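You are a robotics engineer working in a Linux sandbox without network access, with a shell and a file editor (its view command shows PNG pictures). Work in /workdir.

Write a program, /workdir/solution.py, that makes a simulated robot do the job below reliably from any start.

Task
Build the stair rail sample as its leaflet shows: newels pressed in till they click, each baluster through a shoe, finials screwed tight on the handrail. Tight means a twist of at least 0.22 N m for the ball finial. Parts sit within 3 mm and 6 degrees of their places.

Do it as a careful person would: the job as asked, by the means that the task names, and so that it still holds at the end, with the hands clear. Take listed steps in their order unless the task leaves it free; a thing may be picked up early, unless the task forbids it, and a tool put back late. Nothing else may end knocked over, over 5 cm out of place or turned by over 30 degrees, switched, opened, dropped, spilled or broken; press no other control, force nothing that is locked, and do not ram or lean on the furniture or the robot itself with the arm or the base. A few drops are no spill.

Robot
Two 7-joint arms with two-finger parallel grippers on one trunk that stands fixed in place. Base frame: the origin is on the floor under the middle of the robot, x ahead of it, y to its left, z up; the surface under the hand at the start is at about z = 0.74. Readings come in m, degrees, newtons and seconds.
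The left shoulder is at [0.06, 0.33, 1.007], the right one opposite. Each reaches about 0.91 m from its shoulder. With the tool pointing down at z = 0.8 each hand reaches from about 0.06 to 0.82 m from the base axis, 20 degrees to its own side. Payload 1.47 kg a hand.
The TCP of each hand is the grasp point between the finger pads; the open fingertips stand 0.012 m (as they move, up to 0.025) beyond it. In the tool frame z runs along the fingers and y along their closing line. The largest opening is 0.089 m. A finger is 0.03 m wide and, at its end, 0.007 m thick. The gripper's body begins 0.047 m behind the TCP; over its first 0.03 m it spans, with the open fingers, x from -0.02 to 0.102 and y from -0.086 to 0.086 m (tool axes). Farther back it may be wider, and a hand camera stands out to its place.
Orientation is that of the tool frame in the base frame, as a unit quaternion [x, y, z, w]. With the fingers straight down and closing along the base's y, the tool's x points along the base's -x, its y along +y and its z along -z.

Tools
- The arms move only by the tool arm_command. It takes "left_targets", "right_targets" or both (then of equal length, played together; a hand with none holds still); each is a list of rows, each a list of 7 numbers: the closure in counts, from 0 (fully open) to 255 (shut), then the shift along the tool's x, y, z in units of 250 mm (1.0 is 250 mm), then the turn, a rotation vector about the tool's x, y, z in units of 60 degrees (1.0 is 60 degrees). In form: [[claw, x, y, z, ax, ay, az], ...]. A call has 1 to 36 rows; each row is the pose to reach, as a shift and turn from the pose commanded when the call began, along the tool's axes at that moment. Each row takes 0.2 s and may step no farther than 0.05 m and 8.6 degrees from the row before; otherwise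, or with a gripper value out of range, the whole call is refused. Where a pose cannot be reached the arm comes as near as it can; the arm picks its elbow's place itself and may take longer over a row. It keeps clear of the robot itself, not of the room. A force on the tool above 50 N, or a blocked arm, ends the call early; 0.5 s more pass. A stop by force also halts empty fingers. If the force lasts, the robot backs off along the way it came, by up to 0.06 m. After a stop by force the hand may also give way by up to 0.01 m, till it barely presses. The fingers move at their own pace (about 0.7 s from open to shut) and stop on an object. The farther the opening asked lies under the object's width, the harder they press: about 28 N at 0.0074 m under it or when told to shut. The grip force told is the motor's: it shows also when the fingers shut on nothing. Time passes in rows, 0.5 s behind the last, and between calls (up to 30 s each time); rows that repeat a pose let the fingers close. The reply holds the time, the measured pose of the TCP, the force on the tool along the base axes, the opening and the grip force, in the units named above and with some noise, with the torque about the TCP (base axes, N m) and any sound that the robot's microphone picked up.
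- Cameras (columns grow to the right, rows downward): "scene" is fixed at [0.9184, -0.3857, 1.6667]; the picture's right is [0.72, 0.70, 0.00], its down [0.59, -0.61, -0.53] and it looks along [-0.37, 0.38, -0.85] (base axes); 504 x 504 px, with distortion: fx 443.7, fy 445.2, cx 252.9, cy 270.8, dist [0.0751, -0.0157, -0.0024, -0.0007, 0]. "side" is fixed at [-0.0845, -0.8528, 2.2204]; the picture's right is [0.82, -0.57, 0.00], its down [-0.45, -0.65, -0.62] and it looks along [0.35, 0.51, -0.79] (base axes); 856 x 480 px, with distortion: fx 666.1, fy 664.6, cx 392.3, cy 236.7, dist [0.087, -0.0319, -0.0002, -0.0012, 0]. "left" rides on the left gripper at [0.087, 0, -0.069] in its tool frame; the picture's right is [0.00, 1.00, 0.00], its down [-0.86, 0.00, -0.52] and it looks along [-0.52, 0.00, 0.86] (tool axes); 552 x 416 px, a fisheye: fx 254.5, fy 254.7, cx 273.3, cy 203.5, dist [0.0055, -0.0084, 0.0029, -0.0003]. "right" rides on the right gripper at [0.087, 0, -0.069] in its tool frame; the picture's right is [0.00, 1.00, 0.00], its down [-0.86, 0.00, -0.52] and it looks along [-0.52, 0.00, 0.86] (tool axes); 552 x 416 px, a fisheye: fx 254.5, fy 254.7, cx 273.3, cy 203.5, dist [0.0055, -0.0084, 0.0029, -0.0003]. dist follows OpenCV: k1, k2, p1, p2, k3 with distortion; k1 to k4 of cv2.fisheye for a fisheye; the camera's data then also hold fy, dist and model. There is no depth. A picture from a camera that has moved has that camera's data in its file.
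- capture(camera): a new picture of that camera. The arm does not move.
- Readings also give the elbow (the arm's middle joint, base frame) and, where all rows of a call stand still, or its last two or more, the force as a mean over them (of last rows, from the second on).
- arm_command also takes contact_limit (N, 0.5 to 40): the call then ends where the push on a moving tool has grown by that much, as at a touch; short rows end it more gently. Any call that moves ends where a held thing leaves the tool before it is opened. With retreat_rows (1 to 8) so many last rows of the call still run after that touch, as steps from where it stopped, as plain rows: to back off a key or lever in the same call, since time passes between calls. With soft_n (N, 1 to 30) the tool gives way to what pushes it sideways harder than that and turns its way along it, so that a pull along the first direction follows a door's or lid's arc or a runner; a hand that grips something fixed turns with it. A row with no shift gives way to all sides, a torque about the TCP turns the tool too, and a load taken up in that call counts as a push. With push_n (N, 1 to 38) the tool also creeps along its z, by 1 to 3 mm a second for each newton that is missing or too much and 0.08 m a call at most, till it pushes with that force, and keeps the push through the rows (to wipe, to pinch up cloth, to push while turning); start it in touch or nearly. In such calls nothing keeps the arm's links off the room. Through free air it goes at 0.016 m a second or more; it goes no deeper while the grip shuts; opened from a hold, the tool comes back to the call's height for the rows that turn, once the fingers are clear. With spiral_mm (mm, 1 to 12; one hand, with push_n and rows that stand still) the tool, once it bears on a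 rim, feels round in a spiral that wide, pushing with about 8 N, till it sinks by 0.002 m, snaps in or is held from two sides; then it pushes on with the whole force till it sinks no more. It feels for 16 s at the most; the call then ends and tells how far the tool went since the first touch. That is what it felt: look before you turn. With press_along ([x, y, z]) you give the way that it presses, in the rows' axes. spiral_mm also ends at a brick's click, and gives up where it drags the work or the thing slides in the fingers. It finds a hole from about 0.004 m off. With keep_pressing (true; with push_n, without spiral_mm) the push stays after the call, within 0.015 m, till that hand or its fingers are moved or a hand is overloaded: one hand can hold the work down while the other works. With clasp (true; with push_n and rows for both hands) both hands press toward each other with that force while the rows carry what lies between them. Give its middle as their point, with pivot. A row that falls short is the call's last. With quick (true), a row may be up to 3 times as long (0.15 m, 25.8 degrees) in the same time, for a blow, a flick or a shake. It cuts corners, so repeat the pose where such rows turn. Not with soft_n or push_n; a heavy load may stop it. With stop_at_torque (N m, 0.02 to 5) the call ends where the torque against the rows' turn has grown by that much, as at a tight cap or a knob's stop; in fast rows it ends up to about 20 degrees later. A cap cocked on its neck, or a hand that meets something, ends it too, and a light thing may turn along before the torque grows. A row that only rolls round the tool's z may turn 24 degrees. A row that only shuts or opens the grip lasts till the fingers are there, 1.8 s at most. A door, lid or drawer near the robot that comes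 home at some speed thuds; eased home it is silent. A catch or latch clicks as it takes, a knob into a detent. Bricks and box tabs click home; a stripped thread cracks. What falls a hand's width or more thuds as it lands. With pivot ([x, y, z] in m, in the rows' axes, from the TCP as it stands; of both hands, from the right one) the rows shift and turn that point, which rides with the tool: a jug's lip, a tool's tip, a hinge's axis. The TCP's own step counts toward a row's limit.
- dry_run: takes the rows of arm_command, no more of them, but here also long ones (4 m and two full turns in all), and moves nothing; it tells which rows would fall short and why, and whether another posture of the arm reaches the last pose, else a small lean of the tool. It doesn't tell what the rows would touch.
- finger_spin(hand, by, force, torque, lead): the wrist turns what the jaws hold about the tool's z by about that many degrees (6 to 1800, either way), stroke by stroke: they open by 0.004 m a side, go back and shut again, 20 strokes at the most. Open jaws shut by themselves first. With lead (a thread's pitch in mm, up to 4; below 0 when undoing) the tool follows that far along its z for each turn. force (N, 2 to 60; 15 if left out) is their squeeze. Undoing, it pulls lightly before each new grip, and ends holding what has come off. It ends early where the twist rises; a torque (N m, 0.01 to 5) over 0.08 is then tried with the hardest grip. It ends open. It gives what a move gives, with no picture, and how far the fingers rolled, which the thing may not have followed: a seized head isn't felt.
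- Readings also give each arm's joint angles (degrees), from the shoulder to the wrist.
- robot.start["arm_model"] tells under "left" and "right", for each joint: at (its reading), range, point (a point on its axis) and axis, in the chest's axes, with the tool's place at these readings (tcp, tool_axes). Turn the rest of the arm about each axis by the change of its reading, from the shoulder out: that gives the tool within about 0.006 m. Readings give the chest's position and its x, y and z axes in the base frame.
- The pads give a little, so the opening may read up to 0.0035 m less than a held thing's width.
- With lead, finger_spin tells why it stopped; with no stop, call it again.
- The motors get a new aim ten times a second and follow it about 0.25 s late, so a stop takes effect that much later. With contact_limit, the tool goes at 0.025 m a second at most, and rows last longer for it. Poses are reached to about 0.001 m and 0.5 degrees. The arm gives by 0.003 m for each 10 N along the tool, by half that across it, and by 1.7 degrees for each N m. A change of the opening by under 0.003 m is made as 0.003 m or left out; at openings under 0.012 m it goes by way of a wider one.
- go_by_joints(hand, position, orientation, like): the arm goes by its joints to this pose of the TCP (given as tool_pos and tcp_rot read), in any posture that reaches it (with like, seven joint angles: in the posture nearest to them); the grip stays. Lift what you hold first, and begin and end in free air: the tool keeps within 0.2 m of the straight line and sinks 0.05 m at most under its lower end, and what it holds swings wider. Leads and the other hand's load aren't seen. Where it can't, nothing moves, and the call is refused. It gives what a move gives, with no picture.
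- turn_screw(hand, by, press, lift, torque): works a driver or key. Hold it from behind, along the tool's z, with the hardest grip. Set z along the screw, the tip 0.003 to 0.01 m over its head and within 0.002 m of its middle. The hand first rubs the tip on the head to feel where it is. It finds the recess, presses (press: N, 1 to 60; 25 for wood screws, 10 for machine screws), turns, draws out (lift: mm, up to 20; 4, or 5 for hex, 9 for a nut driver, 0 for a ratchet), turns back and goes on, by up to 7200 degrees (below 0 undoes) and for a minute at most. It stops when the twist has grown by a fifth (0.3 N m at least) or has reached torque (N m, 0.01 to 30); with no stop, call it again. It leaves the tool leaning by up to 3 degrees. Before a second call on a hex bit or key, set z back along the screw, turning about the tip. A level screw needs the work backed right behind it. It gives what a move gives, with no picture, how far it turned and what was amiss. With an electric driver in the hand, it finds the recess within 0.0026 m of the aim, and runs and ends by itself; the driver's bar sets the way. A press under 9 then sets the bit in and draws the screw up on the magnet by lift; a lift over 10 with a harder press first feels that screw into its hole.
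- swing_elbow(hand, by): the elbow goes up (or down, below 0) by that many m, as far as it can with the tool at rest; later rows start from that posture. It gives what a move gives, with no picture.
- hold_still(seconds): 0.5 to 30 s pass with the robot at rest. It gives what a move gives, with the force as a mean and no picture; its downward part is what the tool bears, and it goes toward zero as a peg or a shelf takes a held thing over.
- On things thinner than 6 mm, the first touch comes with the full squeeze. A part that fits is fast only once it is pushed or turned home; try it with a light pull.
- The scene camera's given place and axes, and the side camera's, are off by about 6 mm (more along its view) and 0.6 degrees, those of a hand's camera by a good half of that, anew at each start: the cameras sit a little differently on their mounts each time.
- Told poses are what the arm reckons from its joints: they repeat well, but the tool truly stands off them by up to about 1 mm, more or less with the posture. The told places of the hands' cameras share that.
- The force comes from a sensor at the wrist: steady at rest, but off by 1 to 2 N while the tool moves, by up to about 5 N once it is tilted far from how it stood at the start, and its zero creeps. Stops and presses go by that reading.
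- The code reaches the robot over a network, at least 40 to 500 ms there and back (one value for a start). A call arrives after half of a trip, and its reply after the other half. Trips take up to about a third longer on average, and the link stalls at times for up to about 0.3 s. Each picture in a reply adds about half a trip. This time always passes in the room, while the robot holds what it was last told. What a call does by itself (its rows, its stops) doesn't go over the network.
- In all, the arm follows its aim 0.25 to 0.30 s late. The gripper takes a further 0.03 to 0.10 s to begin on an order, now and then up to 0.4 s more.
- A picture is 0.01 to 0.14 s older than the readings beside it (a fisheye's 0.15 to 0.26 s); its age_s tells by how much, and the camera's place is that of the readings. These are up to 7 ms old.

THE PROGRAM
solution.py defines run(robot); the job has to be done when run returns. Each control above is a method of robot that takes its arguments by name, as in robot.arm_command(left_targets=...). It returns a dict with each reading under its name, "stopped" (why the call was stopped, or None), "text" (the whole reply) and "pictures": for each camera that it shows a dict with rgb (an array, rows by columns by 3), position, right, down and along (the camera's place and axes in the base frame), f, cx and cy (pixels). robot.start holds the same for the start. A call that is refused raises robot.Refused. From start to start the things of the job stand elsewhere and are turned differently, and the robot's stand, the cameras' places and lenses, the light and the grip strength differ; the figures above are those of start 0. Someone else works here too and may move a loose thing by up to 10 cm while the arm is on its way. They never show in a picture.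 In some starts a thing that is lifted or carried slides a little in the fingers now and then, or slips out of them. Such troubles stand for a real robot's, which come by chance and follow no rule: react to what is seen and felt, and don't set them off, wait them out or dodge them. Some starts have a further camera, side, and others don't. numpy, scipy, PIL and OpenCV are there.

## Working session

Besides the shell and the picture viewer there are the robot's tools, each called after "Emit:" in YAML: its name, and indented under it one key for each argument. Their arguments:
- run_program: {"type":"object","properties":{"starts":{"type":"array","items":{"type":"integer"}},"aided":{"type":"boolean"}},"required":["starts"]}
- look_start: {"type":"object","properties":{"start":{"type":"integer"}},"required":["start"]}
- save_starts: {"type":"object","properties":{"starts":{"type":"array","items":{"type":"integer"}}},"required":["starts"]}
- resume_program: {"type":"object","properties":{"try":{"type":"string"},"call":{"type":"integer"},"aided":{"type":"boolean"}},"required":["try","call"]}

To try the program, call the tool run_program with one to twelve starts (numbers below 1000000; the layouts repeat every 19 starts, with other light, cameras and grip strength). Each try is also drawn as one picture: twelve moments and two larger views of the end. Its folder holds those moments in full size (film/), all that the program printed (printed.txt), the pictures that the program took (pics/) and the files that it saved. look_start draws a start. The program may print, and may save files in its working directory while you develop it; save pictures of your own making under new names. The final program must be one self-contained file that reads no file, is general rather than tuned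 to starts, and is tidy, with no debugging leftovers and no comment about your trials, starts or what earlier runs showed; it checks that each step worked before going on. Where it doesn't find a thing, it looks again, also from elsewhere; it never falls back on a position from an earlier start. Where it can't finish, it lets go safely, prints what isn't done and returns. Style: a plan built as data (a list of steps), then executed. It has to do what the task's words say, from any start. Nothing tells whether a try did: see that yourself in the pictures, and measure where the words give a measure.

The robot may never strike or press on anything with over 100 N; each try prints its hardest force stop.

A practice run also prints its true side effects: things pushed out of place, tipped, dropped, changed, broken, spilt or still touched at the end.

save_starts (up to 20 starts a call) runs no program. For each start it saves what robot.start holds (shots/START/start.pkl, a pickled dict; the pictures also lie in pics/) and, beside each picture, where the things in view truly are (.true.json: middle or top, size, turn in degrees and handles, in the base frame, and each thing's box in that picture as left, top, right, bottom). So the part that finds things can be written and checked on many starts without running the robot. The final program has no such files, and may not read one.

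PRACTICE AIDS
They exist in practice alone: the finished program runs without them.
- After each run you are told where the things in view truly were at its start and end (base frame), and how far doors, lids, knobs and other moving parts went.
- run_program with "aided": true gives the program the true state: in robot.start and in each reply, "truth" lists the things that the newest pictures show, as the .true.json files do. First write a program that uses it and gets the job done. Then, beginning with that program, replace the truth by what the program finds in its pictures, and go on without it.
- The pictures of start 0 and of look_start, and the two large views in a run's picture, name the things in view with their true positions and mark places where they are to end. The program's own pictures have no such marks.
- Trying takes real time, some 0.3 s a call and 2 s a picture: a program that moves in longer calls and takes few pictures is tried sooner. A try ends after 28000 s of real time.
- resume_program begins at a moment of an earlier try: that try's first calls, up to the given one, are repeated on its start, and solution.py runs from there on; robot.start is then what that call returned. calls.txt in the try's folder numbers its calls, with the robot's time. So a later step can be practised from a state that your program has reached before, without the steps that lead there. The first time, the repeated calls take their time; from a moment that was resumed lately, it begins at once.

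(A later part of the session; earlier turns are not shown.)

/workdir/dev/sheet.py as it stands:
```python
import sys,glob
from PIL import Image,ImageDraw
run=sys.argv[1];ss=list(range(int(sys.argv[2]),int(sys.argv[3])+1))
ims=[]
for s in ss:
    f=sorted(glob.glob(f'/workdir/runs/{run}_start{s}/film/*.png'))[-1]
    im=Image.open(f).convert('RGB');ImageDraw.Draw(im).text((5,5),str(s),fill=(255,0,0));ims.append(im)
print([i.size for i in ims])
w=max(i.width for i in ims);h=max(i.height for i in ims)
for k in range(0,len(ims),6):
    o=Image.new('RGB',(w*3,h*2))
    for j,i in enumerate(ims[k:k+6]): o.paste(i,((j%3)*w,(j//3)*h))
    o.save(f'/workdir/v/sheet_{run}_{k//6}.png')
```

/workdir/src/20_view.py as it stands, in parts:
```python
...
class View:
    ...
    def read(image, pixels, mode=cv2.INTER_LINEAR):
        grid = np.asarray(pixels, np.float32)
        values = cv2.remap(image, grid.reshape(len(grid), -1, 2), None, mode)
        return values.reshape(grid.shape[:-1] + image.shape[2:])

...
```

View /workdir/v/fin_025.png

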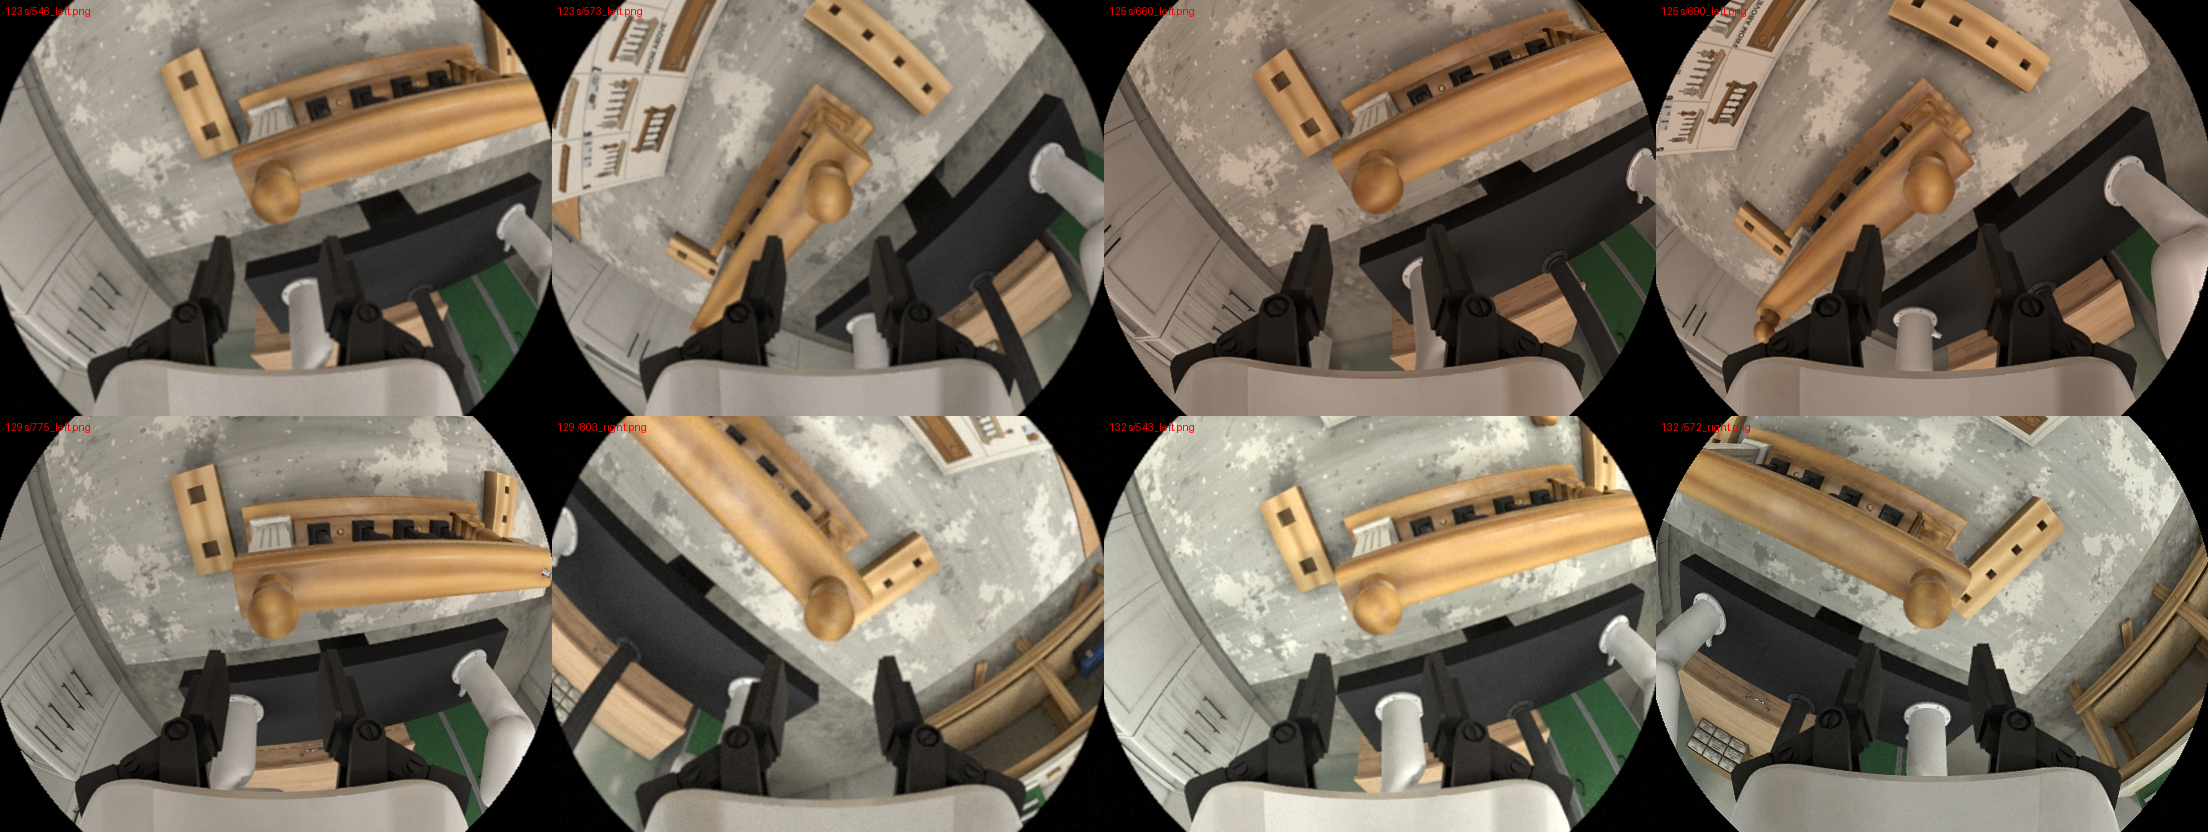

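```bash
cd /workdir; cat > dev/ends025.py <<'E'
import numpy as np
# order: base, rail, (shoe, baluster)x4, wskirt, oskirt, handrail, wnewel, onewel, finial
D={122:"578 29 -90;587 29 90;587 -4 -180;587 -72 -90;587 130 0;587 -5 -90;587 63 90;587 63 -90;587 -72 -90;587 131 -90;587 199 -1;587 -141 180;588 29 -90;587 199 90;587 -141 -90;587 -141 90",
123:"504 94 -90;513 94 -90;513 196 -89;514 -9 -90;514 -8 90;513 60 -89;514 60 -179;513 128 -90;513 128 90;512 196 -90;512 264 -89;514 -76 1;514 93 -90;512 264 90;514 -76 -180;514 -76 169",
124:"510 5 -94;518 4 -94;511 -98 176;512 -98 -94;525 106 86;516 -30 -94;521 39 -4;521 38 -94;516 -30 -4;526 106 -94;531 174 87;507 -165 85;519 3 -94;531 174 -94;507 -166 176;507 -166 169",
125:"436 91 -89;445 91 -89;445 57 -179;446 -11 -90;444 193 1;445 57 1;446 -11 -180;444 125 1;445 126 -179;444 193 0;443 261 1;446 -79 91;444 92 91;443 261 91;446 -79 91;446 -79 -179",
126:"579 142 -88;588 143 -88;589 109 -178;585 244 2;591 41 -88;587 177 -88;587 177 -88;590 109 -88;585 245 -88;592 40 -88;582 312 2;594 -27 92;589 142 -88;583 312 2;594 -28 -178;594 -28 179",
127:"576 83 -88;586 83 -88;587 50 92;581 185 -88;585 117 -88;584 117 -88;582 185 92;587 49 -88;590 -19 -178;590 -19 -88;579 252 -178;592 -87 92;586 82 -88;579 253 -178;592 -87 -177;579 253 173",
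128:"471 -26 88;462 -26 88;463 8 88;465 76 -2;465 76 -2;463 7 -92;458 -128 178;461 -60 -2;461 -59 -2;458 -128 -92;456 -196 89;468 143 179;463 -26 -92;456 -196 178;468 144 88;468 144 87",
129:"464 -3 -93;474 -4 -93;469 -106 -3;468 -106 -93;472 -37 -93;472 -38 -93;476 31 -93;475 30 -93;479 98 177;479 98 -93;483 166 -93;465 -174 177;473 -4 -93;482 166 87;465 -174 87;465 -174 -119",
130:"528 -33 -88;537 -33 -88;538 -66 -178;540 -135 -88;534 69 -88;538 -67 -88;536 0 2;536 1 -88;541 -135 92;534 69 -88;531 137 -88;542 -203 2;538 -34 92;532 137 92;542 -203 -178;542 -203 176",
131:"475 39 -93;485 38 -93;490 141 -3;479 -64 -93;480 -63 87;483 5 -93;486 73 177;486 73 -3;483 5 -93;489 140 -3;493 209 -92;477 -131 178;485 38 88;493 208 87;476 -131 177;476 -131 -96",
132:"473 70 -90;481 70 -90;481 171 -90;481 -32 -90;481 -32 90;481 36 -90;481 105 -90;481 104 -90;481 36 0;481 172 -90;482 240 1;481 -99 0;482 70 90;482 240 90;482 -100 180;482 -100 76",
133:"557 88 -88;566 89 92;565 123 -178;570 -13 -88;568 55 -88;567 55 -88;570 -13 -88;565 123 -88;563 190 92;562 190 -88;559 259 92;573 -82 -177;566 88 -88;559 258 92;573 -81 -178;559 258 -84"}
for s,t in D.items():
    a=np.array([list(map(float,r.split())) for r in t.split(';')]);b=a[0];th=np.radians(b[2]);R=np.array([[np.cos(th),np.sin(th)],[-np.sin(th),np.cos(th)]])
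    p=(a[1:,:2]-b[:2])@R.T;nom=np.array([-170,-102,-34,0,34,102,170]);x=nom[np.abs(p[:,:1]-nom).argmin(1)]
    e=np.hypot(p[:,0]-x,p[:,1]-9);ang=np.abs((a[1:-1,2]-b[2]+45)%90-45)
    print(s,'max off %.1f mm, %.0f deg'%(e.max(),ang.max()),'shoes',sorted(x[1:9:2]),'bal',x[2:9:2],'white',x[9],x[12],'oak',x[10],x[13])
E
python3 dev/ends025.py | sed 's/np.int64//g'
```

```text
122 max off 1.0 mm, 1 deg shoes [(-102), (-34), (34), (102)] bal [ 102   34  -34 -102] white -170 -170 oak 170 170
123 max off 1.4 mm, 1 deg shoes [(-102), (-34), (34), (102)] bal [ 102   34  -34 -102] white -170 -170 oak 170 170
124 max off 1.4 mm, 1 deg shoes [(-102), (-34), (34), (102)] bal [ 102   34  -34 -102] white -170 -170 oak 170 170
125 max off 2.0 mm, 1 deg shoes [(-102), (-34), (34), (102)] bal [ 102   34  -34 -102] white -170 -170 oak 170 170
126 max off 1.1 mm, 0 deg shoes [(-102), (-34), (34), (102)] bal [-102  -34   34  102] white -170 -170 oak 170 170
127 max off 1.7 mm, 1 deg shoes [(-102), (-34), (34), (102)] bal [-102  -34   34  102] white -170 -170 oak 170 170
128 max off 1.3 mm, 1 deg shoes [(-102), (-34), (34), (102)] bal [ 102   34  -34 -102] white -170 -170 oak 170 170
129 max off 1.5 mm, 0 deg shoes [(-102), (-34), (34), (102)] bal [ 102   34  -34 -102] white -170 -170 oak 170 170
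130 max off 1.7 mm, 0 deg shoes [(-102), (-34), (34), (102)] bal [ 102   34  -34 -102] white -170 -170 oak 170 170
131 max off 1.9 mm, 1 deg shoes [(-102), (-34), (34), (102)] bal [ 102   34  -34 -102] white -170 -170 oak 170 170
132 max off 1.4 mm, 1 deg shoes [(-102), (-34), (34), (102)] bal [ 102   34  -34 -102] white -170 -170 oak 170 170
133 max off 1.3 mm, 1 deg shoes [(-102), (-34), (34), (102)] bal [ 102   34  -34 -102] white -170 -170 oak 170 170
```

Emit:
run_program:
  starts: [134,135,136,137,138,139,140,141,142,143,144,145]

```text
start 134: the program ran to its end; ended at 1566 s after 645 calls; force stops 0; side effects: none; picture: runs/026_start134/film.png
truly, at the start (base frame, m): oak sample base middle [0.551, 0.058, 0.763], turned -91.0 degrees; oak shoe rail middle [0.676, 0.086, 0.748], turned -93.0 degrees; iron shoe middle [0.579, -0.354, 0.751], turned 69.0 degrees; twisted baluster middle [0.559, -0.246, 0.843], turned -98.0 degrees; iron shoe middle [0.758, -0.123, 0.751], turned 114.0 degrees; knuckle baluster middle [0.5, -0.238, 0.843], turned -98.0 degrees; iron shoe middle [0.407, -0.26, 0.751], turned -151.0 degrees; knuckle baluster middle [0.619, -0.254, 0.843], turned -98.0 degrees; iron shoe middle [0.764, -0.354, 0.751], turned 42.0 degrees; twisted baluster middle [0.678, -0.263, 0.843], turned -98.0 degrees; white newel skirt middle [0.594, 0.587, 0.753], turned -115.0 degrees; oak newel skirt middle [0.738, 0.505, 0.753], turned -15.0 degrees; oak handrail middle [0.445, 0.08, 0.76], turned -90.0 degrees; white newel middle [0.386, 0.328, 0.761], turned 83.0 degrees; oak newel middle [0.669, 0.27, 0.856], turned 134.0 degrees; ball finial middle [0.619, 0.464, 0.757], turned -61.0 degrees
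truly, at the end (base frame, m): oak sample base middle [0.551, 0.058, 0.763], turned -91.0 degrees; oak shoe rail middle [0.56, 0.058, 0.78], turned -91.0 degrees; iron shoe middle [0.56, 0.092, 0.799], turned 179.0 degrees; twisted baluster middle [0.557, -0.044, 0.845], turned -92.0 degrees; iron shoe middle [0.557, -0.044, 0.799], turned 88.0 degrees; knuckle baluster middle [0.559, 0.024, 0.845], turned -91.0 degrees; iron shoe middle [0.562, 0.16, 0.799], turned -91.0 degrees; knuckle baluster middle [0.561, 0.092, 0.845], turned -91.0 degrees; iron shoe middle [0.559, 0.025, 0.799], turned 89.0 degrees; twisted baluster middle [0.562, 0.16, 0.845], turned -91.0 degrees; white newel skirt middle [0.563, 0.228, 0.785], turned 179.0 degrees; oak newel skirt middle [0.556, -0.112, 0.785], turned -1.0 degrees; oak handrail middle [0.559, 0.057, 0.95], turned -91.0 degrees; white newel middle [0.563, 0.228, 0.867], turned 179.0 degrees; oak newel middle [0.556, -0.112, 0.867], turned 179.0 degrees; ball finial middle [0.556, -0.112, 0.996], turned 76.0 degrees
Trouble at build in shoe at -34 mm: the shoe slipped out of the fingers
Trouble at build in twisted baluster at 102 mm: the twisted baluster slipped out of the fingers
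The stair rail sample is built.

start 135: the program ran to its end; ended at 1374 s after 593 calls; force stops 0; side effects: none; picture: runs/026_start135/film.png
truly, at the start (base frame, m): oak sample base middle [0.564, -0.032, 0.763], turned -87.0 degrees; oak shoe rail middle [0.704, -0.126, 0.748], turned 94.0 degrees; iron shoe middle [0.57, -0.488, 0.751], turned 150.0 degrees; twisted baluster middle [0.501, -0.349, 0.843], turned -73.0 degrees; iron shoe middle [0.683, -0.484, 0.751], turned 176.0 degrees; knuckle baluster middle [0.444, -0.367, 0.843], turned -73.0 degrees; iron shoe middle [0.868, -0.358, 0.751], turned -161.0 degrees; knuckle baluster middle [0.559, -0.332, 0.843], turned -73.0 degrees; iron shoe middle [0.475, -0.458, 0.751], turned -141.0 degrees; twisted baluster middle [0.616, -0.315, 0.843], turned -73.0 degrees; white newel skirt middle [0.788, 0.393, 0.753], turned -44.0 degrees; oak newel skirt middle [0.631, 0.457, 0.753], turned -161.0 degrees; oak handrail middle [0.442, -0.014, 0.76], turned -88.0 degrees; white newel middle [0.709, 0.164, 0.856], turned -93.0 degrees; oak newel middle [0.607, 0.34, 0.856], turned -111.0 degrees; ball finial middle [0.44, 0.298, 0.757], turned 26.0 degrees
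truly, at the end (base frame, m): oak sample base middle [0.563, -0.033, 0.763], turned -87.0 degrees; oak shoe rail middle [0.572, -0.032, 0.78], turned 92.0 degrees; iron shoe middle [0.571, 0.002, 0.799], turned -177.0 degrees; twisted baluster middle [0.577, -0.134, 0.845], turned -88.0 degrees; iron shoe middle [0.568, 0.07, 0.799], turned -178.0 degrees; knuckle baluster middle [0.574, -0.066, 0.845], turned -87.0 degrees; iron shoe middle [0.577, -0.134, 0.799], turned -88.0 degrees; knuckle baluster middle [0.571, 0.002, 0.845], turned -87.0 degrees; iron shoe middle [0.574, -0.065, 0.799], turned -87.0 degrees; twisted baluster middle [0.568, 0.069, 0.845], turned 2.0 degrees; white newel skirt middle [0.565, 0.137, 0.785], turned -88.0 degrees; oak newel skirt middle [0.579, -0.202, 0.785], turned 93.0 degrees; oak handrail middle [0.573, -0.032, 0.95], turned -87.0 degrees; white newel middle [0.564, 0.138, 0.867], turned -87.0 degrees; oak newel middle [0.58, -0.202, 0.867], turned -177.0 degrees; ball finial middle [0.564, 0.138, 0.996], turned -102.0 degrees
Trouble at build in finial at 170 mm: the finial is not where it was
The stair rail sample is built.

start 136: the program ran to its end; ended at 1656 s after 794 calls; force stops 0; side effects: none; picture: runs/026_start136/film.png
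truly, at the start (base frame, m): oak sample base middle [0.503, 0.081, 0.763], turned -91.0 degrees; oak shoe rail middle [0.625, 0.079, 0.748], turned -91.0 degrees; iron shoe middle [0.649, -0.107, 0.751], turned -137.0 degrees; twisted baluster middle [0.502, -0.209, 0.843], turned -87.0 degrees; iron shoe middle [0.806, -0.262, 0.751], turned 2.0 degrees; knuckle baluster middle [0.442, -0.212, 0.843], turned -87.0 degrees; iron shoe middle [0.475, -0.305, 0.751], turned -123.0 degrees; knuckle baluster middle [0.562, -0.206, 0.843], turned -87.0 degrees; iron shoe middle [0.716, -0.265, 0.751], turned -25.0 degrees; twisted baluster middle [0.622, -0.203, 0.843], turned -87.0 degrees; white newel skirt middle [0.5, 0.49, 0.753], turned -61.0 degrees; oak newel skirt middle [0.704, 0.544, 0.753], turned 46.0 degrees; oak handrail middle [0.392, 0.071, 0.76], turned -92.0 degrees; white newel middle [0.419, 0.345, 0.856], turned -119.0 degrees; oak newel middle [0.706, 0.352, 0.761], turned 57.0 degrees; ball finial middle [0.411, 0.453, 0.757], turned 63.0 degrees
truly, at the end (base frame, m): oak sample base middle [0.502, 0.082, 0.763], turned -90.0 degrees; oak shoe rail middle [0.511, 0.082, 0.78], turned -90.0 degrees; iron shoe middle [0.511, 0.184, 0.799], turned -90.0 degrees; twisted baluster middle [0.51, -0.02, 0.845], turned -90.0 degrees; iron shoe middle [0.51, -0.02, 0.799], turned 0.0 degrees; knuckle baluster middle [0.511, 0.048, 0.845], turned -90.0 degrees; iron shoe middle [0.511, 0.049, 0.799], turned 0.0 degrees; knuckle baluster middle [0.511, 0.116, 0.845], turned -90.0 degrees; iron shoe middle [0.511, 0.116, 0.799], turned 0.0 degrees; twisted baluster middle [0.512, 0.184, 0.845], turned -90.0 degrees; white newel skirt middle [0.513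, 0.252, 0.785], turned -89.0 degrees; oak newel skirt middle [0.51, -0.088, 0.785], turned 89.0 degrees; oak handrail middle [0.511, 0.082, 0.95], turned -91.0 degrees; white newel middle [0.512, 0.252, 0.867], turned 180.0 degrees; oak newel middle [0.51, -0.088, 0.867], turned 180.0 degrees; ball finial middle [0.512, 0.252, 0.996], turned 88.0 degrees
Trouble at build in shoe at 34 mm: the shoe slipped out of the fingers
Trouble at lay ready finial at -170 mm: the finial slid in the fingers
Trouble at build in knuckle baluster at 34 mm: the knuckle baluster slipped out of the fingers
Trouble at build in white newel at -170 mm: the white newel slipped out of the fingers
The stair rail sample is built.

start 137: the program ran to its end; ended at 1317 s after 516 calls; force stops 0; side effects: none; picture: runs/026_start137/film.png
truly, at the start (base frame, m): oak sample base middle [0.518, -0.021, 0.763], turned -91.0 degrees; oak shoe rail middle [0.66, 0.0, 0.748], turned -100.0 degrees; iron shoe middle [0.681, -0.179, 0.751], turned -23.0 degrees; twisted baluster middle [0.521, -0.31, 0.843], turned -95.0 degrees; iron shoe middle [0.377, -0.26, 0.751], turned -39.0 degrees; knuckle baluster middle [0.461, -0.305, 0.843], turned -95.0 degrees; iron shoe middle [0.458, -0.397, 0.751], turned 159.0 degrees; knuckle baluster middle [0.581, -0.315, 0.843], turned -95.0 degrees; iron shoe middle [0.736, -0.319, 0.751], turned -98.0 degrees; twisted baluster middle [0.641, -0.319, 0.843], turned -95.0 degrees; white newel skirt middle [0.388, 0.268, 0.753], turned 56.0 degrees; oak newel skirt middle [0.477, 0.438, 0.753], turned 100.0 degrees; oak handrail middle [0.405, -0.021, 0.76], turned -88.0 degrees; white newel middle [0.563, 0.372, 0.856],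 turned 174.0 degrees; oak newel middle [0.705, 0.291, 0.761], turned -97.0 degrees; ball finial middle [0.64, 0.349, 0.757], turned -147.0 degrees
truly, at the end (base frame, m): oak sample base middle [0.518, -0.021, 0.763], turned -91.0 degrees; oak shoe rail middle [0.527, -0.021, 0.78], turned -91.0 degrees; iron shoe middle [0.529, 0.08, 0.799], turned -1.0 degrees; twisted baluster middle [0.525, -0.124, 0.845], turned -91.0 degrees; iron shoe middle [0.526, -0.056, 0.799], turned -2.0 degrees; knuckle baluster middle [0.526, -0.055, 0.845], turned -92.0 degrees; iron shoe middle [0.524, -0.123, 0.799], turned 179.0 degrees; knuckle baluster middle [0.529, 0.013, 0.845], turned -91.0 degrees; iron shoe middle [0.528, 0.013, 0.799], turned -91.0 degrees; twisted baluster middle [0.53, 0.08, 0.845], turned -91.0 degrees; white newel skirt middle [0.531, 0.148, 0.785], turned -1.0 degrees; oak newel skirt middle [0.523, -0.191, 0.785], turned -91.0 degrees; oak handrail middle [0.528, -0.021, 0.95], turned -91.0 degrees; white newel middle [0.532, 0.148, 0.867], turned 179.0 degrees; oak newel middle [0.523, -0.191, 0.867], turned 179.0 degrees; ball finial middle [0.523, -0.191, 0.996], turned 87.0 degrees
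The stair rail sample is built.

start 138: the program ran to its end; ended at 1510 s after 575 calls; force stops 0; side effects: none; picture: runs/026_start138/film.png
truly, at the start (base frame, m): oak sample base middle [0.464, -0.095, 0.763], turned -87.0 degrees; oak shoe rail middle [0.578, -0.168, 0.748], turned -93.0 degrees; iron shoe middle [0.374, -0.475, 0.751], turned 91.0 degrees; twisted baluster middle [0.445, -0.372, 0.843], turned -85.0 degrees; iron shoe middle [0.516, -0.454, 0.751], turned 146.0 degrees; knuckle baluster middle [0.385, -0.378, 0.843], turned -85.0 degrees; iron shoe middle [0.47, -0.525, 0.751], turned 6.0 degrees; knuckle baluster middle [0.504, -0.367, 0.843], turned -85.0 degrees; iron shoe middle [0.594, -0.456, 0.751], turned 175.0 degrees; twisted baluster middle [0.564, -0.361, 0.843], turned -85.0 degrees; white newel skirt middle [0.7, 0.21, 0.753], turned -18.0 degrees; oak newel skirt middle [0.658, 0.385, 0.753], turned -53.0 degrees; oak handrail middle [0.334, -0.09, 0.76], turned 93.0 degrees; white newel middle [0.603, 0.113, 0.761], turned -105.0 degrees; oak newel middle [0.513, 0.334, 0.761], turned 142.0 degrees; ball finial middle [0.386, 0.345, 0.757], turned 100.0 degrees
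truly, at the end (base frame, m): oak sample base middle [0.464, -0.095, 0.763], turned -87.0 degrees; oak shoe rail middle [0.472, -0.095, 0.78], turned -87.0 degrees; iron shoe middle [0.477, -0.197, 0.799], turned 93.0 degrees; twisted baluster middle [0.477, -0.197, 0.845], turned -87.0 degrees; iron shoe middle [0.474, -0.129, 0.799], turned -177.0 degrees; knuckle baluster middle [0.474, -0.129, 0.845], turned -87.0 degrees; iron shoe middle [0.47, -0.061, 0.799], turned 3.0 degrees; knuckle baluster middle [0.471, -0.061, 0.845], turned -87.0 degrees; iron shoe middle [0.467, 0.006, 0.799], turned -177.0 degrees; twisted baluster middle [0.467, 0.007, 0.845], turned -87.0 degrees; white newel skirt middle [0.464, 0.075, 0.785], turned -87.0 degrees; oak newel skirt middle [0.481, -0.265, 0.785], turned -87.0 degrees; oak handrail middle [0.473, -0.094, 0.95], turned 93.0 degrees; white newel middle [0.464, 0.075, 0.867], turned 93.0 degrees; oak newel middle [0.481, -0.265, 0.867], turned -177.0 degrees; ball finial middle [0.481, -0.265, 0.996], turned 177.0 degrees
Trouble at build in shoe at -102 mm: the shoe is not where it was
The stair rail sample is built.

start 139: the program ran to its end; ended at 1202 s after 513 calls; force stops 0; side effects: none; picture: runs/026_start139/film.png
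truly, at the start (base frame, m): oak sample base middle [0.448, 0.057, 0.763], turned -93.0 degrees; oak shoe rail middle [0.606, 0.083, 0.748], turned -101.0 degrees; iron shoe middle [0.617, -0.095, 0.751], turned -28.0 degrees; twisted baluster middle [0.544, -0.241, 0.843], turned -84.0 degrees; iron shoe middle [0.343, -0.204, 0.751], turned 178.0 degrees; knuckle baluster middle [0.484, -0.247, 0.843], turned -84.0 degrees; iron shoe middle [0.591, -0.325, 0.751], turned -62.0 degrees; knuckle baluster middle [0.603, -0.235, 0.843], turned -84.0 degrees; iron shoe middle [0.576, -0.39, 0.751], turned -56.0 degrees; twisted baluster middle [0.663, -0.23, 0.843], turned -84.0 degrees; white newel skirt middle [0.39, 0.548, 0.753], turned 99.0 degrees; oak newel skirt middle [0.525, 0.61, 0.753], turned 100.0 degrees; oak handrail middle [0.317, 0.239, 0.76], turned -95.0 degrees; white newel middle [0.652, 0.456, 0.856], turned 38.0 degrees; oak newel middle [0.676, 0.353, 0.761], turned 27.0 degrees; ball finial middle [0.317, 0.532, 0.757], turned -91.0 degrees
truly, at the end (base frame, m): oak sample base middle [0.447, 0.056, 0.763], turned -93.0 degrees; oak shoe rail middle [0.456, 0.056, 0.78], turned -93.0 degrees; iron shoe middle [0.463, 0.158, 0.799], turned -4.0 degrees; twisted baluster middle [0.45, -0.046, 0.845], turned -93.0 degrees; iron shoe middle [0.454, 0.022, 0.799], turned 177.0 degrees; knuckle baluster middle [0.454, 0.022, 0.845], turned -93.0 degrees; iron shoe middle [0.451, -0.045, 0.799], turned -3.0 degrees; knuckle baluster middle [0.458, 0.09, 0.845], turned -4.0 degrees; iron shoe middle [0.458, 0.09, 0.799], turned -4.0 degrees; twisted baluster middle [0.462, 0.158, 0.845], turned -3.0 degrees; white newel skirt middle [0.466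, 0.226, 0.785], turned -3.0 degrees; oak newel skirt middle [0.446, -0.114, 0.785], turned 87.0 degrees; oak handrail middle [0.456, 0.056, 0.95], turned -94.0 degrees; white newel middle [0.466, 0.226, 0.867], turned -94.0 degrees; oak newel middle [0.446, -0.114, 0.867], turned 177.0 degrees; ball finial middle [0.446, -0.114, 0.996], turned 71.0 degrees
The stair rail sample is built.

start 140: the program ran to its end; ended at 1216 s after 514 calls; force stops 0; side effects: none; picture: runs/026_start140/film.png
truly, at the start (base frame, m): oak sample base middle [0.516, -0.02, 0.763], turned -90.0 degrees; oak shoe rail middle [0.673, -0.026, 0.748], turned -107.0 degrees; iron shoe middle [0.386, -0.443, 0.751], turned 35.0 degrees; twisted baluster middle [0.416, -0.318, 0.843], turned -79.0 degrees; iron shoe middle [0.728, -0.329, 0.751], turned -162.0 degrees; knuckle baluster middle [0.357, -0.33, 0.843], turned -79.0 degrees; iron shoe middle [0.638, -0.396, 0.751], turned -115.0 degrees; knuckle baluster middle [0.475, -0.307, 0.843], turned -79.0 degrees; iron shoe middle [0.679, -0.454, 0.751], turned 160.0 degrees; twisted baluster middle [0.533, -0.295, 0.843], turned -79.0 degrees; white newel skirt middle [0.483, 0.462, 0.753], turned -148.0 degrees; oak newel skirt middle [0.4, 0.31, 0.753], turned -99.0 degrees; oak handrail middle [0.33, 0.009, 0.76], turned -90.0 degrees; white newel middle [0.604, 0.375, 0.856], turned 170.0 degrees; oak newel middle [0.694, 0.259, 0.761], turned -92.0 degrees; ball finial middle [0.631, 0.166, 0.757], turned 61.0 degrees
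truly, at the end (base frame, m): oak sample base middle [0.515, -0.021, 0.763], turned -90.0 degrees; oak shoe rail middle [0.524, -0.021, 0.78], turned -90.0 degrees; iron shoe middle [0.524, -0.124, 0.799], turned 90.0 degrees; twisted baluster middle [0.524, -0.123, 0.845], turned -90.0 degrees; iron shoe middle [0.525, -0.056, 0.799], turned 179.0 degrees; knuckle baluster middle [0.524, -0.055, 0.845], turned -91.0 degrees; iron shoe middle [0.525, 0.012, 0.799], turned -90.0 degrees; knuckle baluster middle [0.524, 0.013, 0.845], turned -90.0 degrees; iron shoe middle [0.525, 0.08, 0.799], turned 180.0 degrees; twisted baluster middle [0.525, 0.081, 0.845], turned 0.0 degrees; white newel skirt middle [0.525, 0.149, 0.785], turned -90.0 degrees; oak newel skirt middle [0.524, -0.191, 0.785], turned 0.0 degrees; oak handrail middle [0.524, -0.021, 0.95], turned -90.0 degrees; white newel middle [0.524, 0.149, 0.867], turned 90.0 degrees; oak newel middle [0.524, -0.191, 0.867], turned -180.0 degrees; ball finial middle [0.524, 0.149, 0.996], turned 85.0 degrees
The stair rail sample is built.

start 141: the program ran to its end; ended at 1420 s after 592 calls; force stops 0; side effects: none; picture: runs/026_start141/film.png
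truly, at the start (base frame, m): oak sample base middle [0.579, 0.03, 0.763], turned -90.0 degrees; oak shoe rail middle [0.699, -0.068, 0.748], turned 99.0 degrees; iron shoe middle [0.813, -0.356, 0.751], turned 161.0 degrees; twisted baluster middle [0.616, -0.261, 0.843], turned -90.0 degrees; iron shoe middle [0.403, -0.117, 0.751], turned 2.0 degrees; knuckle baluster middle [0.556, -0.261, 0.843], turned -90.0 degrees; iron shoe middle [0.537, -0.345, 0.751], turned 15.0 degrees; knuckle baluster middle [0.676, -0.26, 0.843], turned -90.0 degrees; iron shoe middle [0.855, -0.264, 0.751], turned -109.0 degrees; twisted baluster middle [0.736, -0.26, 0.843], turned -90.0 degrees; white newel skirt middle [0.588, 0.483, 0.753], turned -3.0 degrees; oak newel skirt middle [0.762, 0.481, 0.753], turned 176.0 degrees; oak handrail middle [0.475, 0.034, 0.76], turned -90.0 degrees; white newel middle [0.778, 0.342, 0.761], turned -35.0 degrees; oak newel middle [0.413, 0.392, 0.761], turned 68.0 degrees; ball finial middle [0.777, 0.281, 0.757], turned 2.0 degrees
truly, at the end (base frame, m): oak sample base middle [0.579, 0.03, 0.763], turned -90.0 degrees; oak shoe rail middle [0.588, 0.03, 0.78], turned 90.0 degrees; iron shoe middle [0.588, -0.003, 0.799], turned -180.0 degrees; twisted baluster middle [0.588, -0.072, 0.845], turned -90.0 degrees; iron shoe middle [0.588, 0.132, 0.799], turned 0.0 degrees; knuckle baluster middle [0.588, -0.004, 0.845], turned -90.0 degrees; iron shoe middle [0.588, 0.064, 0.799], turned 90.0 degrees; knuckle baluster middle [0.588, 0.064, 0.845], turned -90.0 degrees; iron shoe middle [0.588, -0.073, 0.799], turned -180.0 degrees; twisted baluster middle [0.588, 0.132, 0.845], turned -90.0 degrees; white newel skirt middle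 [0.588, 0.2, 0.785], turned -1.0 degrees; oak newel skirt middle [0.587, -0.14, 0.785], turned 180.0 degrees; oak handrail middle [0.588, 0.031, 0.95], turned -90.0 degrees; white newel middle [0.588, 0.2, 0.867], turned 90.0 degrees; oak newel middle [0.588, -0.14, 0.867], turned -90.0 degrees; ball finial middle [0.588, -0.14, 0.996], turned 79.0 degrees
Trouble at build in shoe rail at 0 mm: the shoe rail is not where it was
The stair rail sample is built.

start 142: the program ran to its end; ended at 1531 s after 635 calls; force stops 0; side effects: none; picture: runs/026_start142/film.png
truly, at the start (base frame, m): oak sample base middle [0.504, 0.094, 0.763], turned -90.0 degrees; oak shoe rail middle [0.635, 0.08, 0.748], turned -90.0 degrees; iron shoe middle [0.688, -0.233, 0.751], turned -100.0 degrees; twisted baluster middle [0.489, -0.218, 0.843], turned -92.0 degrees; iron shoe middle [0.461, -0.332, 0.751], turned 48.0 degrees; knuckle baluster middle [0.429, -0.216, 0.843], turned -92.0 degrees; iron shoe middle [0.36, -0.276, 0.751], turned 106.0 degrees; knuckle baluster middle [0.548, -0.22, 0.843], turned -92.0 degrees; iron shoe middle [0.693, -0.054, 0.751], turned 81.0 degrees; twisted baluster middle [0.608, -0.222, 0.843], turned -92.0 degrees; white newel skirt middle [0.426, 0.363, 0.753], turned 23.0 degrees; oak newel skirt middle [0.632, 0.268, 0.753], turned -113.0 degrees; oak handrail middle [0.391, 0.078, 0.76], turned -92.0 degrees; white newel middle [0.716, 0.386, 0.761], turned 142.0 degrees; oak newel middle [0.695, 0.522, 0.761], turned -178.0 degrees; ball finial middle [0.334, 0.337, 0.757], turned -174.0 degrees
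truly, at the end (base frame, m): oak sample base middle [0.504, 0.094, 0.763], turned -90.0 degrees; oak shoe rail middle [0.513, 0.094, 0.78], turned -90.0 degrees; iron shoe middle [0.512, 0.196, 0.799], turned -90.0 degrees; twisted baluster middle [0.513, -0.008, 0.845], turned -89.0 degrees; iron shoe middle [0.513, -0.009, 0.799], turned 91.0 degrees; knuckle baluster middle [0.513, 0.06, 0.845], turned -90.0 degrees; iron shoe middle [0.513, 0.061, 0.799], turned -180.0 degrees; knuckle baluster middle [0.512, 0.128, 0.845], turned -90.0 degrees; iron shoe middle [0.512, 0.128, 0.799], turned 90.0 degrees; twisted baluster middle [0.512, 0.196, 0.845], turned -90.0 degrees; white newel skirt middle [0.512, 0.264, 0.785], turned 1.0 degrees; oak newel skirt middle [0.514, -0.076, 0.785], turned -1.0 degrees; oak handrail middle [0.513, 0.094, 0.95], turned -90.0 degrees; white newel middle [0.512, 0.264, 0.867], turned 90.0 degrees; oak newel middle [0.514, -0.076, 0.867], turned -180.0 degrees; ball finial middle [0.512, 0.264, 0.996], turned 85.0 degrees
Trouble at build in twisted baluster at -102 mm: the twisted baluster slipped out of the fingers
The stair rail sample is built.

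start 143: the program ran to its end; ended at 1387 s after 606 calls; force stops 0; side effects: none; picture: runs/026_start143/film.png
truly, at the start (base frame, m): oak sample base middle [0.51, 0.005, 0.763], turned -94.0 degrees; oak shoe rail middle [0.628, 0.003, 0.748], turned -88.0 degrees; iron shoe middle [0.513, -0.341, 0.751], turned 122.0 degrees; twisted baluster middle [0.471, -0.266, 0.843], turned -90.0 degrees; iron shoe middle [0.704, -0.266, 0.751], turned 20.0 degrees; knuckle baluster middle [0.411, -0.266, 0.843], turned -90.0 degrees; iron shoe middle [0.525, -0.421, 0.751], turned -60.0 degrees; knuckle baluster middle [0.531, -0.266, 0.843], turned -90.0 degrees; iron shoe middle [0.461, -0.457, 0.751], turned -33.0 degrees; twisted baluster middle [0.591, -0.266, 0.843], turned -90.0 degrees; white newel skirt middle [0.396, 0.449, 0.753], turned 37.0 degrees; oak newel skirt middle [0.503, 0.413, 0.753], turned -80.0 degrees; oak handrail middle [0.391, 0.006, 0.76], turned -91.0 degrees; white newel middle [0.651, 0.229, 0.856], turned -176.0 degrees; oak newel middle [0.629, 0.434, 0.765], turned -2.0 degrees; ball finial middle [0.436, 0.329, 0.757], turned -146.0 degrees
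truly, at the end (base frame, m): oak sample base middle [0.51, 0.005, 0.763], turned -94.0 degrees; oak shoe rail middle [0.519, 0.004, 0.78], turned -94.0 degrees; iron shoe middle [0.512, -0.097, 0.799], turned 176.0 degrees; twisted baluster middle [0.511, -0.097, 0.845], turned -94.0 degrees; iron shoe middle [0.526, 0.106, 0.799], turned 86.0 degrees; knuckle baluster middle [0.517, -0.03, 0.845], turned -94.0 degrees; iron shoe middle [0.522, 0.038, 0.799], turned -4.0 degrees; knuckle baluster middle [0.522, 0.038, 0.845], turned -94.0 degrees; iron shoe middle [0.516, -0.03, 0.799], turned -94.0 degrees; twisted baluster middle [0.526, 0.106, 0.845], turned -94.0 degrees; white newel skirt middle [0.532, 0.174, 0.785], turned 86.0 degrees; oak newel skirt middle [0.506, -0.165, 0.785], turned 85.0 degrees; oak handrail middle [0.519, 0.004, 0.95], turned -94.0 degrees; white newel middle [0.532, 0.174, 0.867], turned -94.0 degrees; oak newel middle [0.506, -0.166, 0.867], turned 176.0 degrees; ball finial middle [0.532, 0.174, 0.996], turned 167.0 degrees
Trouble at build in shoe at 34 mm: the shoe slipped out of the fingers
The stair rail sample is built.

start 144: the program ran to its end; ended at 1370 s after 525 calls; force stops 0; side effects: none; picture: runs/026_start144/film.png
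truly, at the start (base frame, m): oak sample base middle [0.436, 0.091, 0.763], turned -89.0 degrees; oak shoe rail middle [0.6, 0.065, 0.748], turned -92.0 degrees; iron shoe middle [0.319, -0.227, 0.751], turned 128.0 degrees; twisted baluster middle [0.471, -0.228, 0.843], turned -71.0 degrees; iron shoe middle [0.602, -0.362, 0.751], turned -70.0 degrees; knuckle baluster middle [0.415, -0.248, 0.843], turned -71.0 degrees; iron shoe middle [0.376, -0.387, 0.751], turned 156.0 degrees; knuckle baluster middle [0.528, -0.209, 0.843], turned -71.0 degrees; iron shoe middle [0.604, -0.11, 0.751], turned 118.0 degrees; twisted baluster middle [0.585, -0.19, 0.843], turned -71.0 degrees; white newel skirt middle [0.702, 0.5, 0.753], turned 143.0 degrees; oak newel skirt middle [0.54, 0.54, 0.753], turned 16.0 degrees; oak handrail middle [0.327, 0.055, 0.76], turned 89.0 degrees; white newel middle [0.497, 0.442, 0.761], turned -11.0 degrees; oak newel middle [0.574, 0.287, 0.856], turned -20.0 degrees; ball finial middle [0.674, 0.368, 0.757], turned -91.0 degrees
truly, at the end (base frame, m): oak sample base middle [0.435, 0.09, 0.763], turned -89.0 degrees; oak shoe rail middle [0.444, 0.09, 0.78], turned -89.0 degrees; iron shoe middle [0.443, 0.124, 0.799], turned -180.0 degrees; twisted baluster middle [0.445, -0.012, 0.845], turned -89.0 degrees; iron shoe middle [0.443, 0.192, 0.799], turned 1.0 degrees; knuckle baluster middle [0.444, 0.056, 0.845], turned 1.0 degrees; iron shoe middle [0.445, -0.013, 0.799], turned -179.0 degrees; knuckle baluster middle [0.444, 0.124, 0.845], turned 1.0 degrees; iron shoe middle [0.444, 0.057, 0.799], turned -179.0 degrees; twisted baluster middle [0.443, 0.192, 0.845], turned 1.0 degrees; white newel skirt middle [0.442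, 0.26, 0.785], turned 0.0 degrees; oak newel skirt middle [0.445, -0.08, 0.785], turned 91.0 degrees; oak handrail middle [0.444, 0.091, 0.95], turned 91.0 degrees; white newel middle [0.442, 0.26, 0.867], turned 91.0 degrees; oak newel middle [0.446, -0.08, 0.867], turned 91.0 degrees; ball finial middle [0.442, 0.26, 0.996], turned -95.0 degrees
The stair rail sample is built.

start 145: the program ran to its end; ended at 1340 s after 576 calls; force stops 0; side effects: none; picture: runs/026_start145/film.png
truly, at the start (base frame, m): oak sample base middle [0.58, 0.142, 0.763], turned -88.0 degrees; oak shoe rail middle [0.696, 0.143, 0.748], turned -90.0 degrees; iron shoe middle [0.488, -0.359, 0.751], turned 174.0 degrees; twisted baluster middle [0.553, -0.174, 0.843], turned -89.0 degrees; iron shoe middle [0.427, -0.166, 0.751], turned -163.0 degrees; knuckle baluster middle [0.493, -0.175, 0.843], turned -89.0 degrees; iron shoe middle [0.688, -0.281, 0.751], turned -147.0 degrees; knuckle baluster middle [0.613, -0.172, 0.843], turned -89.0 degrees; iron shoe middle [0.427, -0.286, 0.751], turned -166.0 degrees; twisted baluster middle [0.673, -0.171, 0.843], turned -89.0 degrees; white newel skirt middle [0.412, 0.381, 0.753], turned -4.0 degrees; oak newel skirt middle [0.564, 0.589, 0.753], turned -122.0 degrees; oak handrail middle [0.461, 0.115, 0.76], turned -90.0 degrees; white newel middle [0.867, 0.363, 0.761], turned 87.0 degrees; oak newel middle [0.811, 0.506, 0.761], turned 151.0 degrees; ball finial middle [0.386, 0.112, 0.757], turned 159.0 degrees
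truly, at the end (base frame, m): oak sample base middle [0.579, 0.142, 0.763], turned -88.0 degrees; oak shoe rail middle [0.588, 0.143, 0.78], turned -88.0 degrees; iron shoe middle [0.59, 0.109, 0.799], turned -178.0 degrees; twisted baluster middle [0.584, 0.245, 0.845], turned 2.0 degrees; iron shoe middle [0.592, 0.04, 0.799], turned -88.0 degrees; knuckle baluster middle [0.587, 0.176, 0.845], turned -88.0 degrees; iron shoe middle [0.587, 0.177, 0.799], turned -88.0 degrees; knuckle baluster middle [0.59, 0.109, 0.845], turned -88.0 degrees; iron shoe middle [0.584, 0.245, 0.799], turned -88.0 degrees; twisted baluster middle [0.592, 0.041, 0.845], turned -88.0 degrees; white newel skirt middle [0.582, 0.313, 0.785], turned 2.0 degrees; oak newel skirt middle [0.594, -0.028, 0.785], turned 92.0 degrees; oak handrail middle [0.589, 0.142, 0.95], turned -88.0 degrees; white newel middle [0.582, 0.312, 0.867], turned 2.0 degrees; oak newel middle [0.594, -0.027, 0.867], turned -178.0 degrees; ball finial middle [0.594, -0.027, 0.996], turned -87.0 degrees
The stair rail sample is built.
```

```bash
cd /workdir; python3 dev/sheet.py 026 134 145; for s in $(seq 134 145); do echo -n "$s:$(grep -c finger_spin runs/026_start$s/calls.txt) "; done; echo
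python3 - <<'E'
src=open('/workdir/dev/ends025.py').read()
D={134:"551 58 -91;560 58 -91;560 92 179;557 -44 -92;557 -44 88;559 24 -91;562 160 -91;561 92 -91;559 25 89;562 160 -91;563 228 179;556 -112 -1;559 57 -91;563 228 179;556 -112 179;556 -112 76",
135:"563 -33 -87;572 -32 92;571 2 -177;577 -134 -88;568 70 -178;574 -66 -87;577 -134 -88;571 2 -87;574 -65 -87;568 69 2;565 137 -88;579 -202 93;573 -32 -87;564 138 -87;580 -202 -177;564 138 -102",
136:"502 82 -90;511 82 -90;511 184 -90;510 -20 -90;510 -20 0;511 48 -90;511 49 0;511 116 -90;511 116 0;512 184 -90;513 252 -89;510 -88 89;511 82 -91;512 252 180;510 -88 180;512 252 88",
137:"518 -21 -91;527 -21 -91;529 80 -1;525 -124 -91;526 -56 -2;526 -55 -92;524 -123 179;529 13 -91;528 13 -91;530 80 -91;531 148 -1;523 -191 -91;528 -21 -91;532 148 179;523 -191 179;523 -191 87",
138:"464 -95 -87;472 -95 -87;477 -197 93;477 -197 -87;474 -129 -177;474 -129 -87;470 -61 3;471 -61 -87;467 6 -177;467 7 -87;464 75 -87;481 -265 -87;473 -94 93;464 75 93;481 -265 -177;481 -265 177",
139:"447 56 -93;456 56 -93;463 158 -4;450 -46 -93;454 22 177;454 22 -93;451 -45 -3;458 90 -4;458 90 -4;462 158 -3;466 226 -3;446 -114 87;456 56 -94;466 226 -94;446 -114 177;446 -114 71",
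140:"515 -21 -90;524 -21 -90;524 -124 90;524 -123 -90;525 -56 179;524 -55 -91;525 12 -90;524 13 -90;525 80 180;525 81 0;525 149 -90;524 -191 0;524 -21 -90;524 149 90;524 -191 -180;524 149 85",
141:"579 30 -90;588 30 90;588 -3 -180;588 -72 -90;588 132 0;588 -4 -90;588 64 90;588 64 -90;588 -73 -180;588 132 -90;588 200 -1;587 -140 180;588 31 -90;588 200 90;588 -140 -90;588 -140 79",
142:"504 94 -90;513 94 -90;512 196 -90;513 -8 -89;513 -9 91;513 60 -90;513 61 -180;512 128 -90;512 128 90;512 196 -90;512 264 1;514 -76 -1;513 94 -90;512 264 90;514 -76 -180;512 264 85",
143:"510 5 -94;519 4 -94;512 -97 176;511 -97 -94;526 106 86;517 -30 -94;522 38 -4;522 38 -94;516 -30 -94;526 106 -94;532 174 86;506 -165 85;519 4 -94;532 174 -94;506 -166 176;532 174 167",
144:"435 90 -89;444 90 -89;443 124 -180;445 -12 -89;443 192 1;444 56 1;445 -13 -179;444 124 1;444 57 -179;443 192 1;442 260 0;445 -80 91;444 91 91;442 260 91;446 -80 91;442 260 -95",
145:"579 142 -88;588 143 -88;590 109 -178;584 245 2;592 40 -88;587 176 -88;587 177 -88;590 109 -88;584 245 -88;592 41 -88;582 313 2;594 -28 92;589 142 -88;582 312 2;594 -27 -178;594 -27 -87"}
import numpy as np
np.set_printoptions(legacy='1.25')
exec(src[src.index('for s,t'):])
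E
```

```text
[(640, 400), (640, 400), (640, 400), (640, 400), (640, 400), (640, 400), (640, 400), (640, 400), (640, 400), (640, 400), (640, 400), (640, 400)]
134:6 135:6 136:6 137:6 138:6 139:6 140:6 141:6 142:6 143:6 144:6 145:6 
134 max off 1.3 mm, 1 deg shoes [-102, -34, 34, 102] bal [ 102   34  -34 -102] white -170 -170 oak 170 170
135 max off 1.9 mm, 1 deg shoes [-102, -34, 34, 102] bal [ 102   34  -34 -102] white -170 -170 oak 170 170
136 max off 2.0 mm, 1 deg shoes [-102, -34, 34, 102] bal [ 102   34  -34 -102] white -170 -170 oak 170 170
137 max off 2.2 mm, 1 deg shoes [-102, -34, 34, 102] bal [ 102   34  -34 -102] white -170 -170 oak 170 170
138 max off 1.5 mm, 0 deg shoes [-102, -34, 34, 102] bal [ 102   34  -34 -102] white -170 -170 oak 170 170
139 max off 1.8 mm, 1 deg shoes [-102, -34, 34, 102] bal [ 102   34  -34 -102] white -170 -170 oak 170 170
140 max off 1.4 mm, 1 deg shoes [-102, -34, 34, 102] bal [ 102   34  -34 -102] white -170 -170 oak 170 170
141 max off 1.0 mm, 1 deg shoes [-102, -34, 34, 102] bal [ 102   34  -34 -102] white -170 -170 oak 170 170
142 max off 1.0 mm, 1 deg shoes [-102, -34, 34, 102] bal [ 102   34  -34 -102] white -170 -170 oak 170 170
143 max off 1.4 mm, 1 deg shoes [-102, -34, 34, 102] bal [ 102   34  -34 -102] white -170 -170 oak 170 170
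144 max off 2.0 mm, 1 deg shoes [-102, -34, 34, 102] bal [ 102   34  -34 -102] white -170 -170 oak 170 170
145 max off 1.1 mm, 0 deg shoes [-102, -34, 34, 102] bal [-102  -34   34  102] white -170 -170 oak 170 170
```

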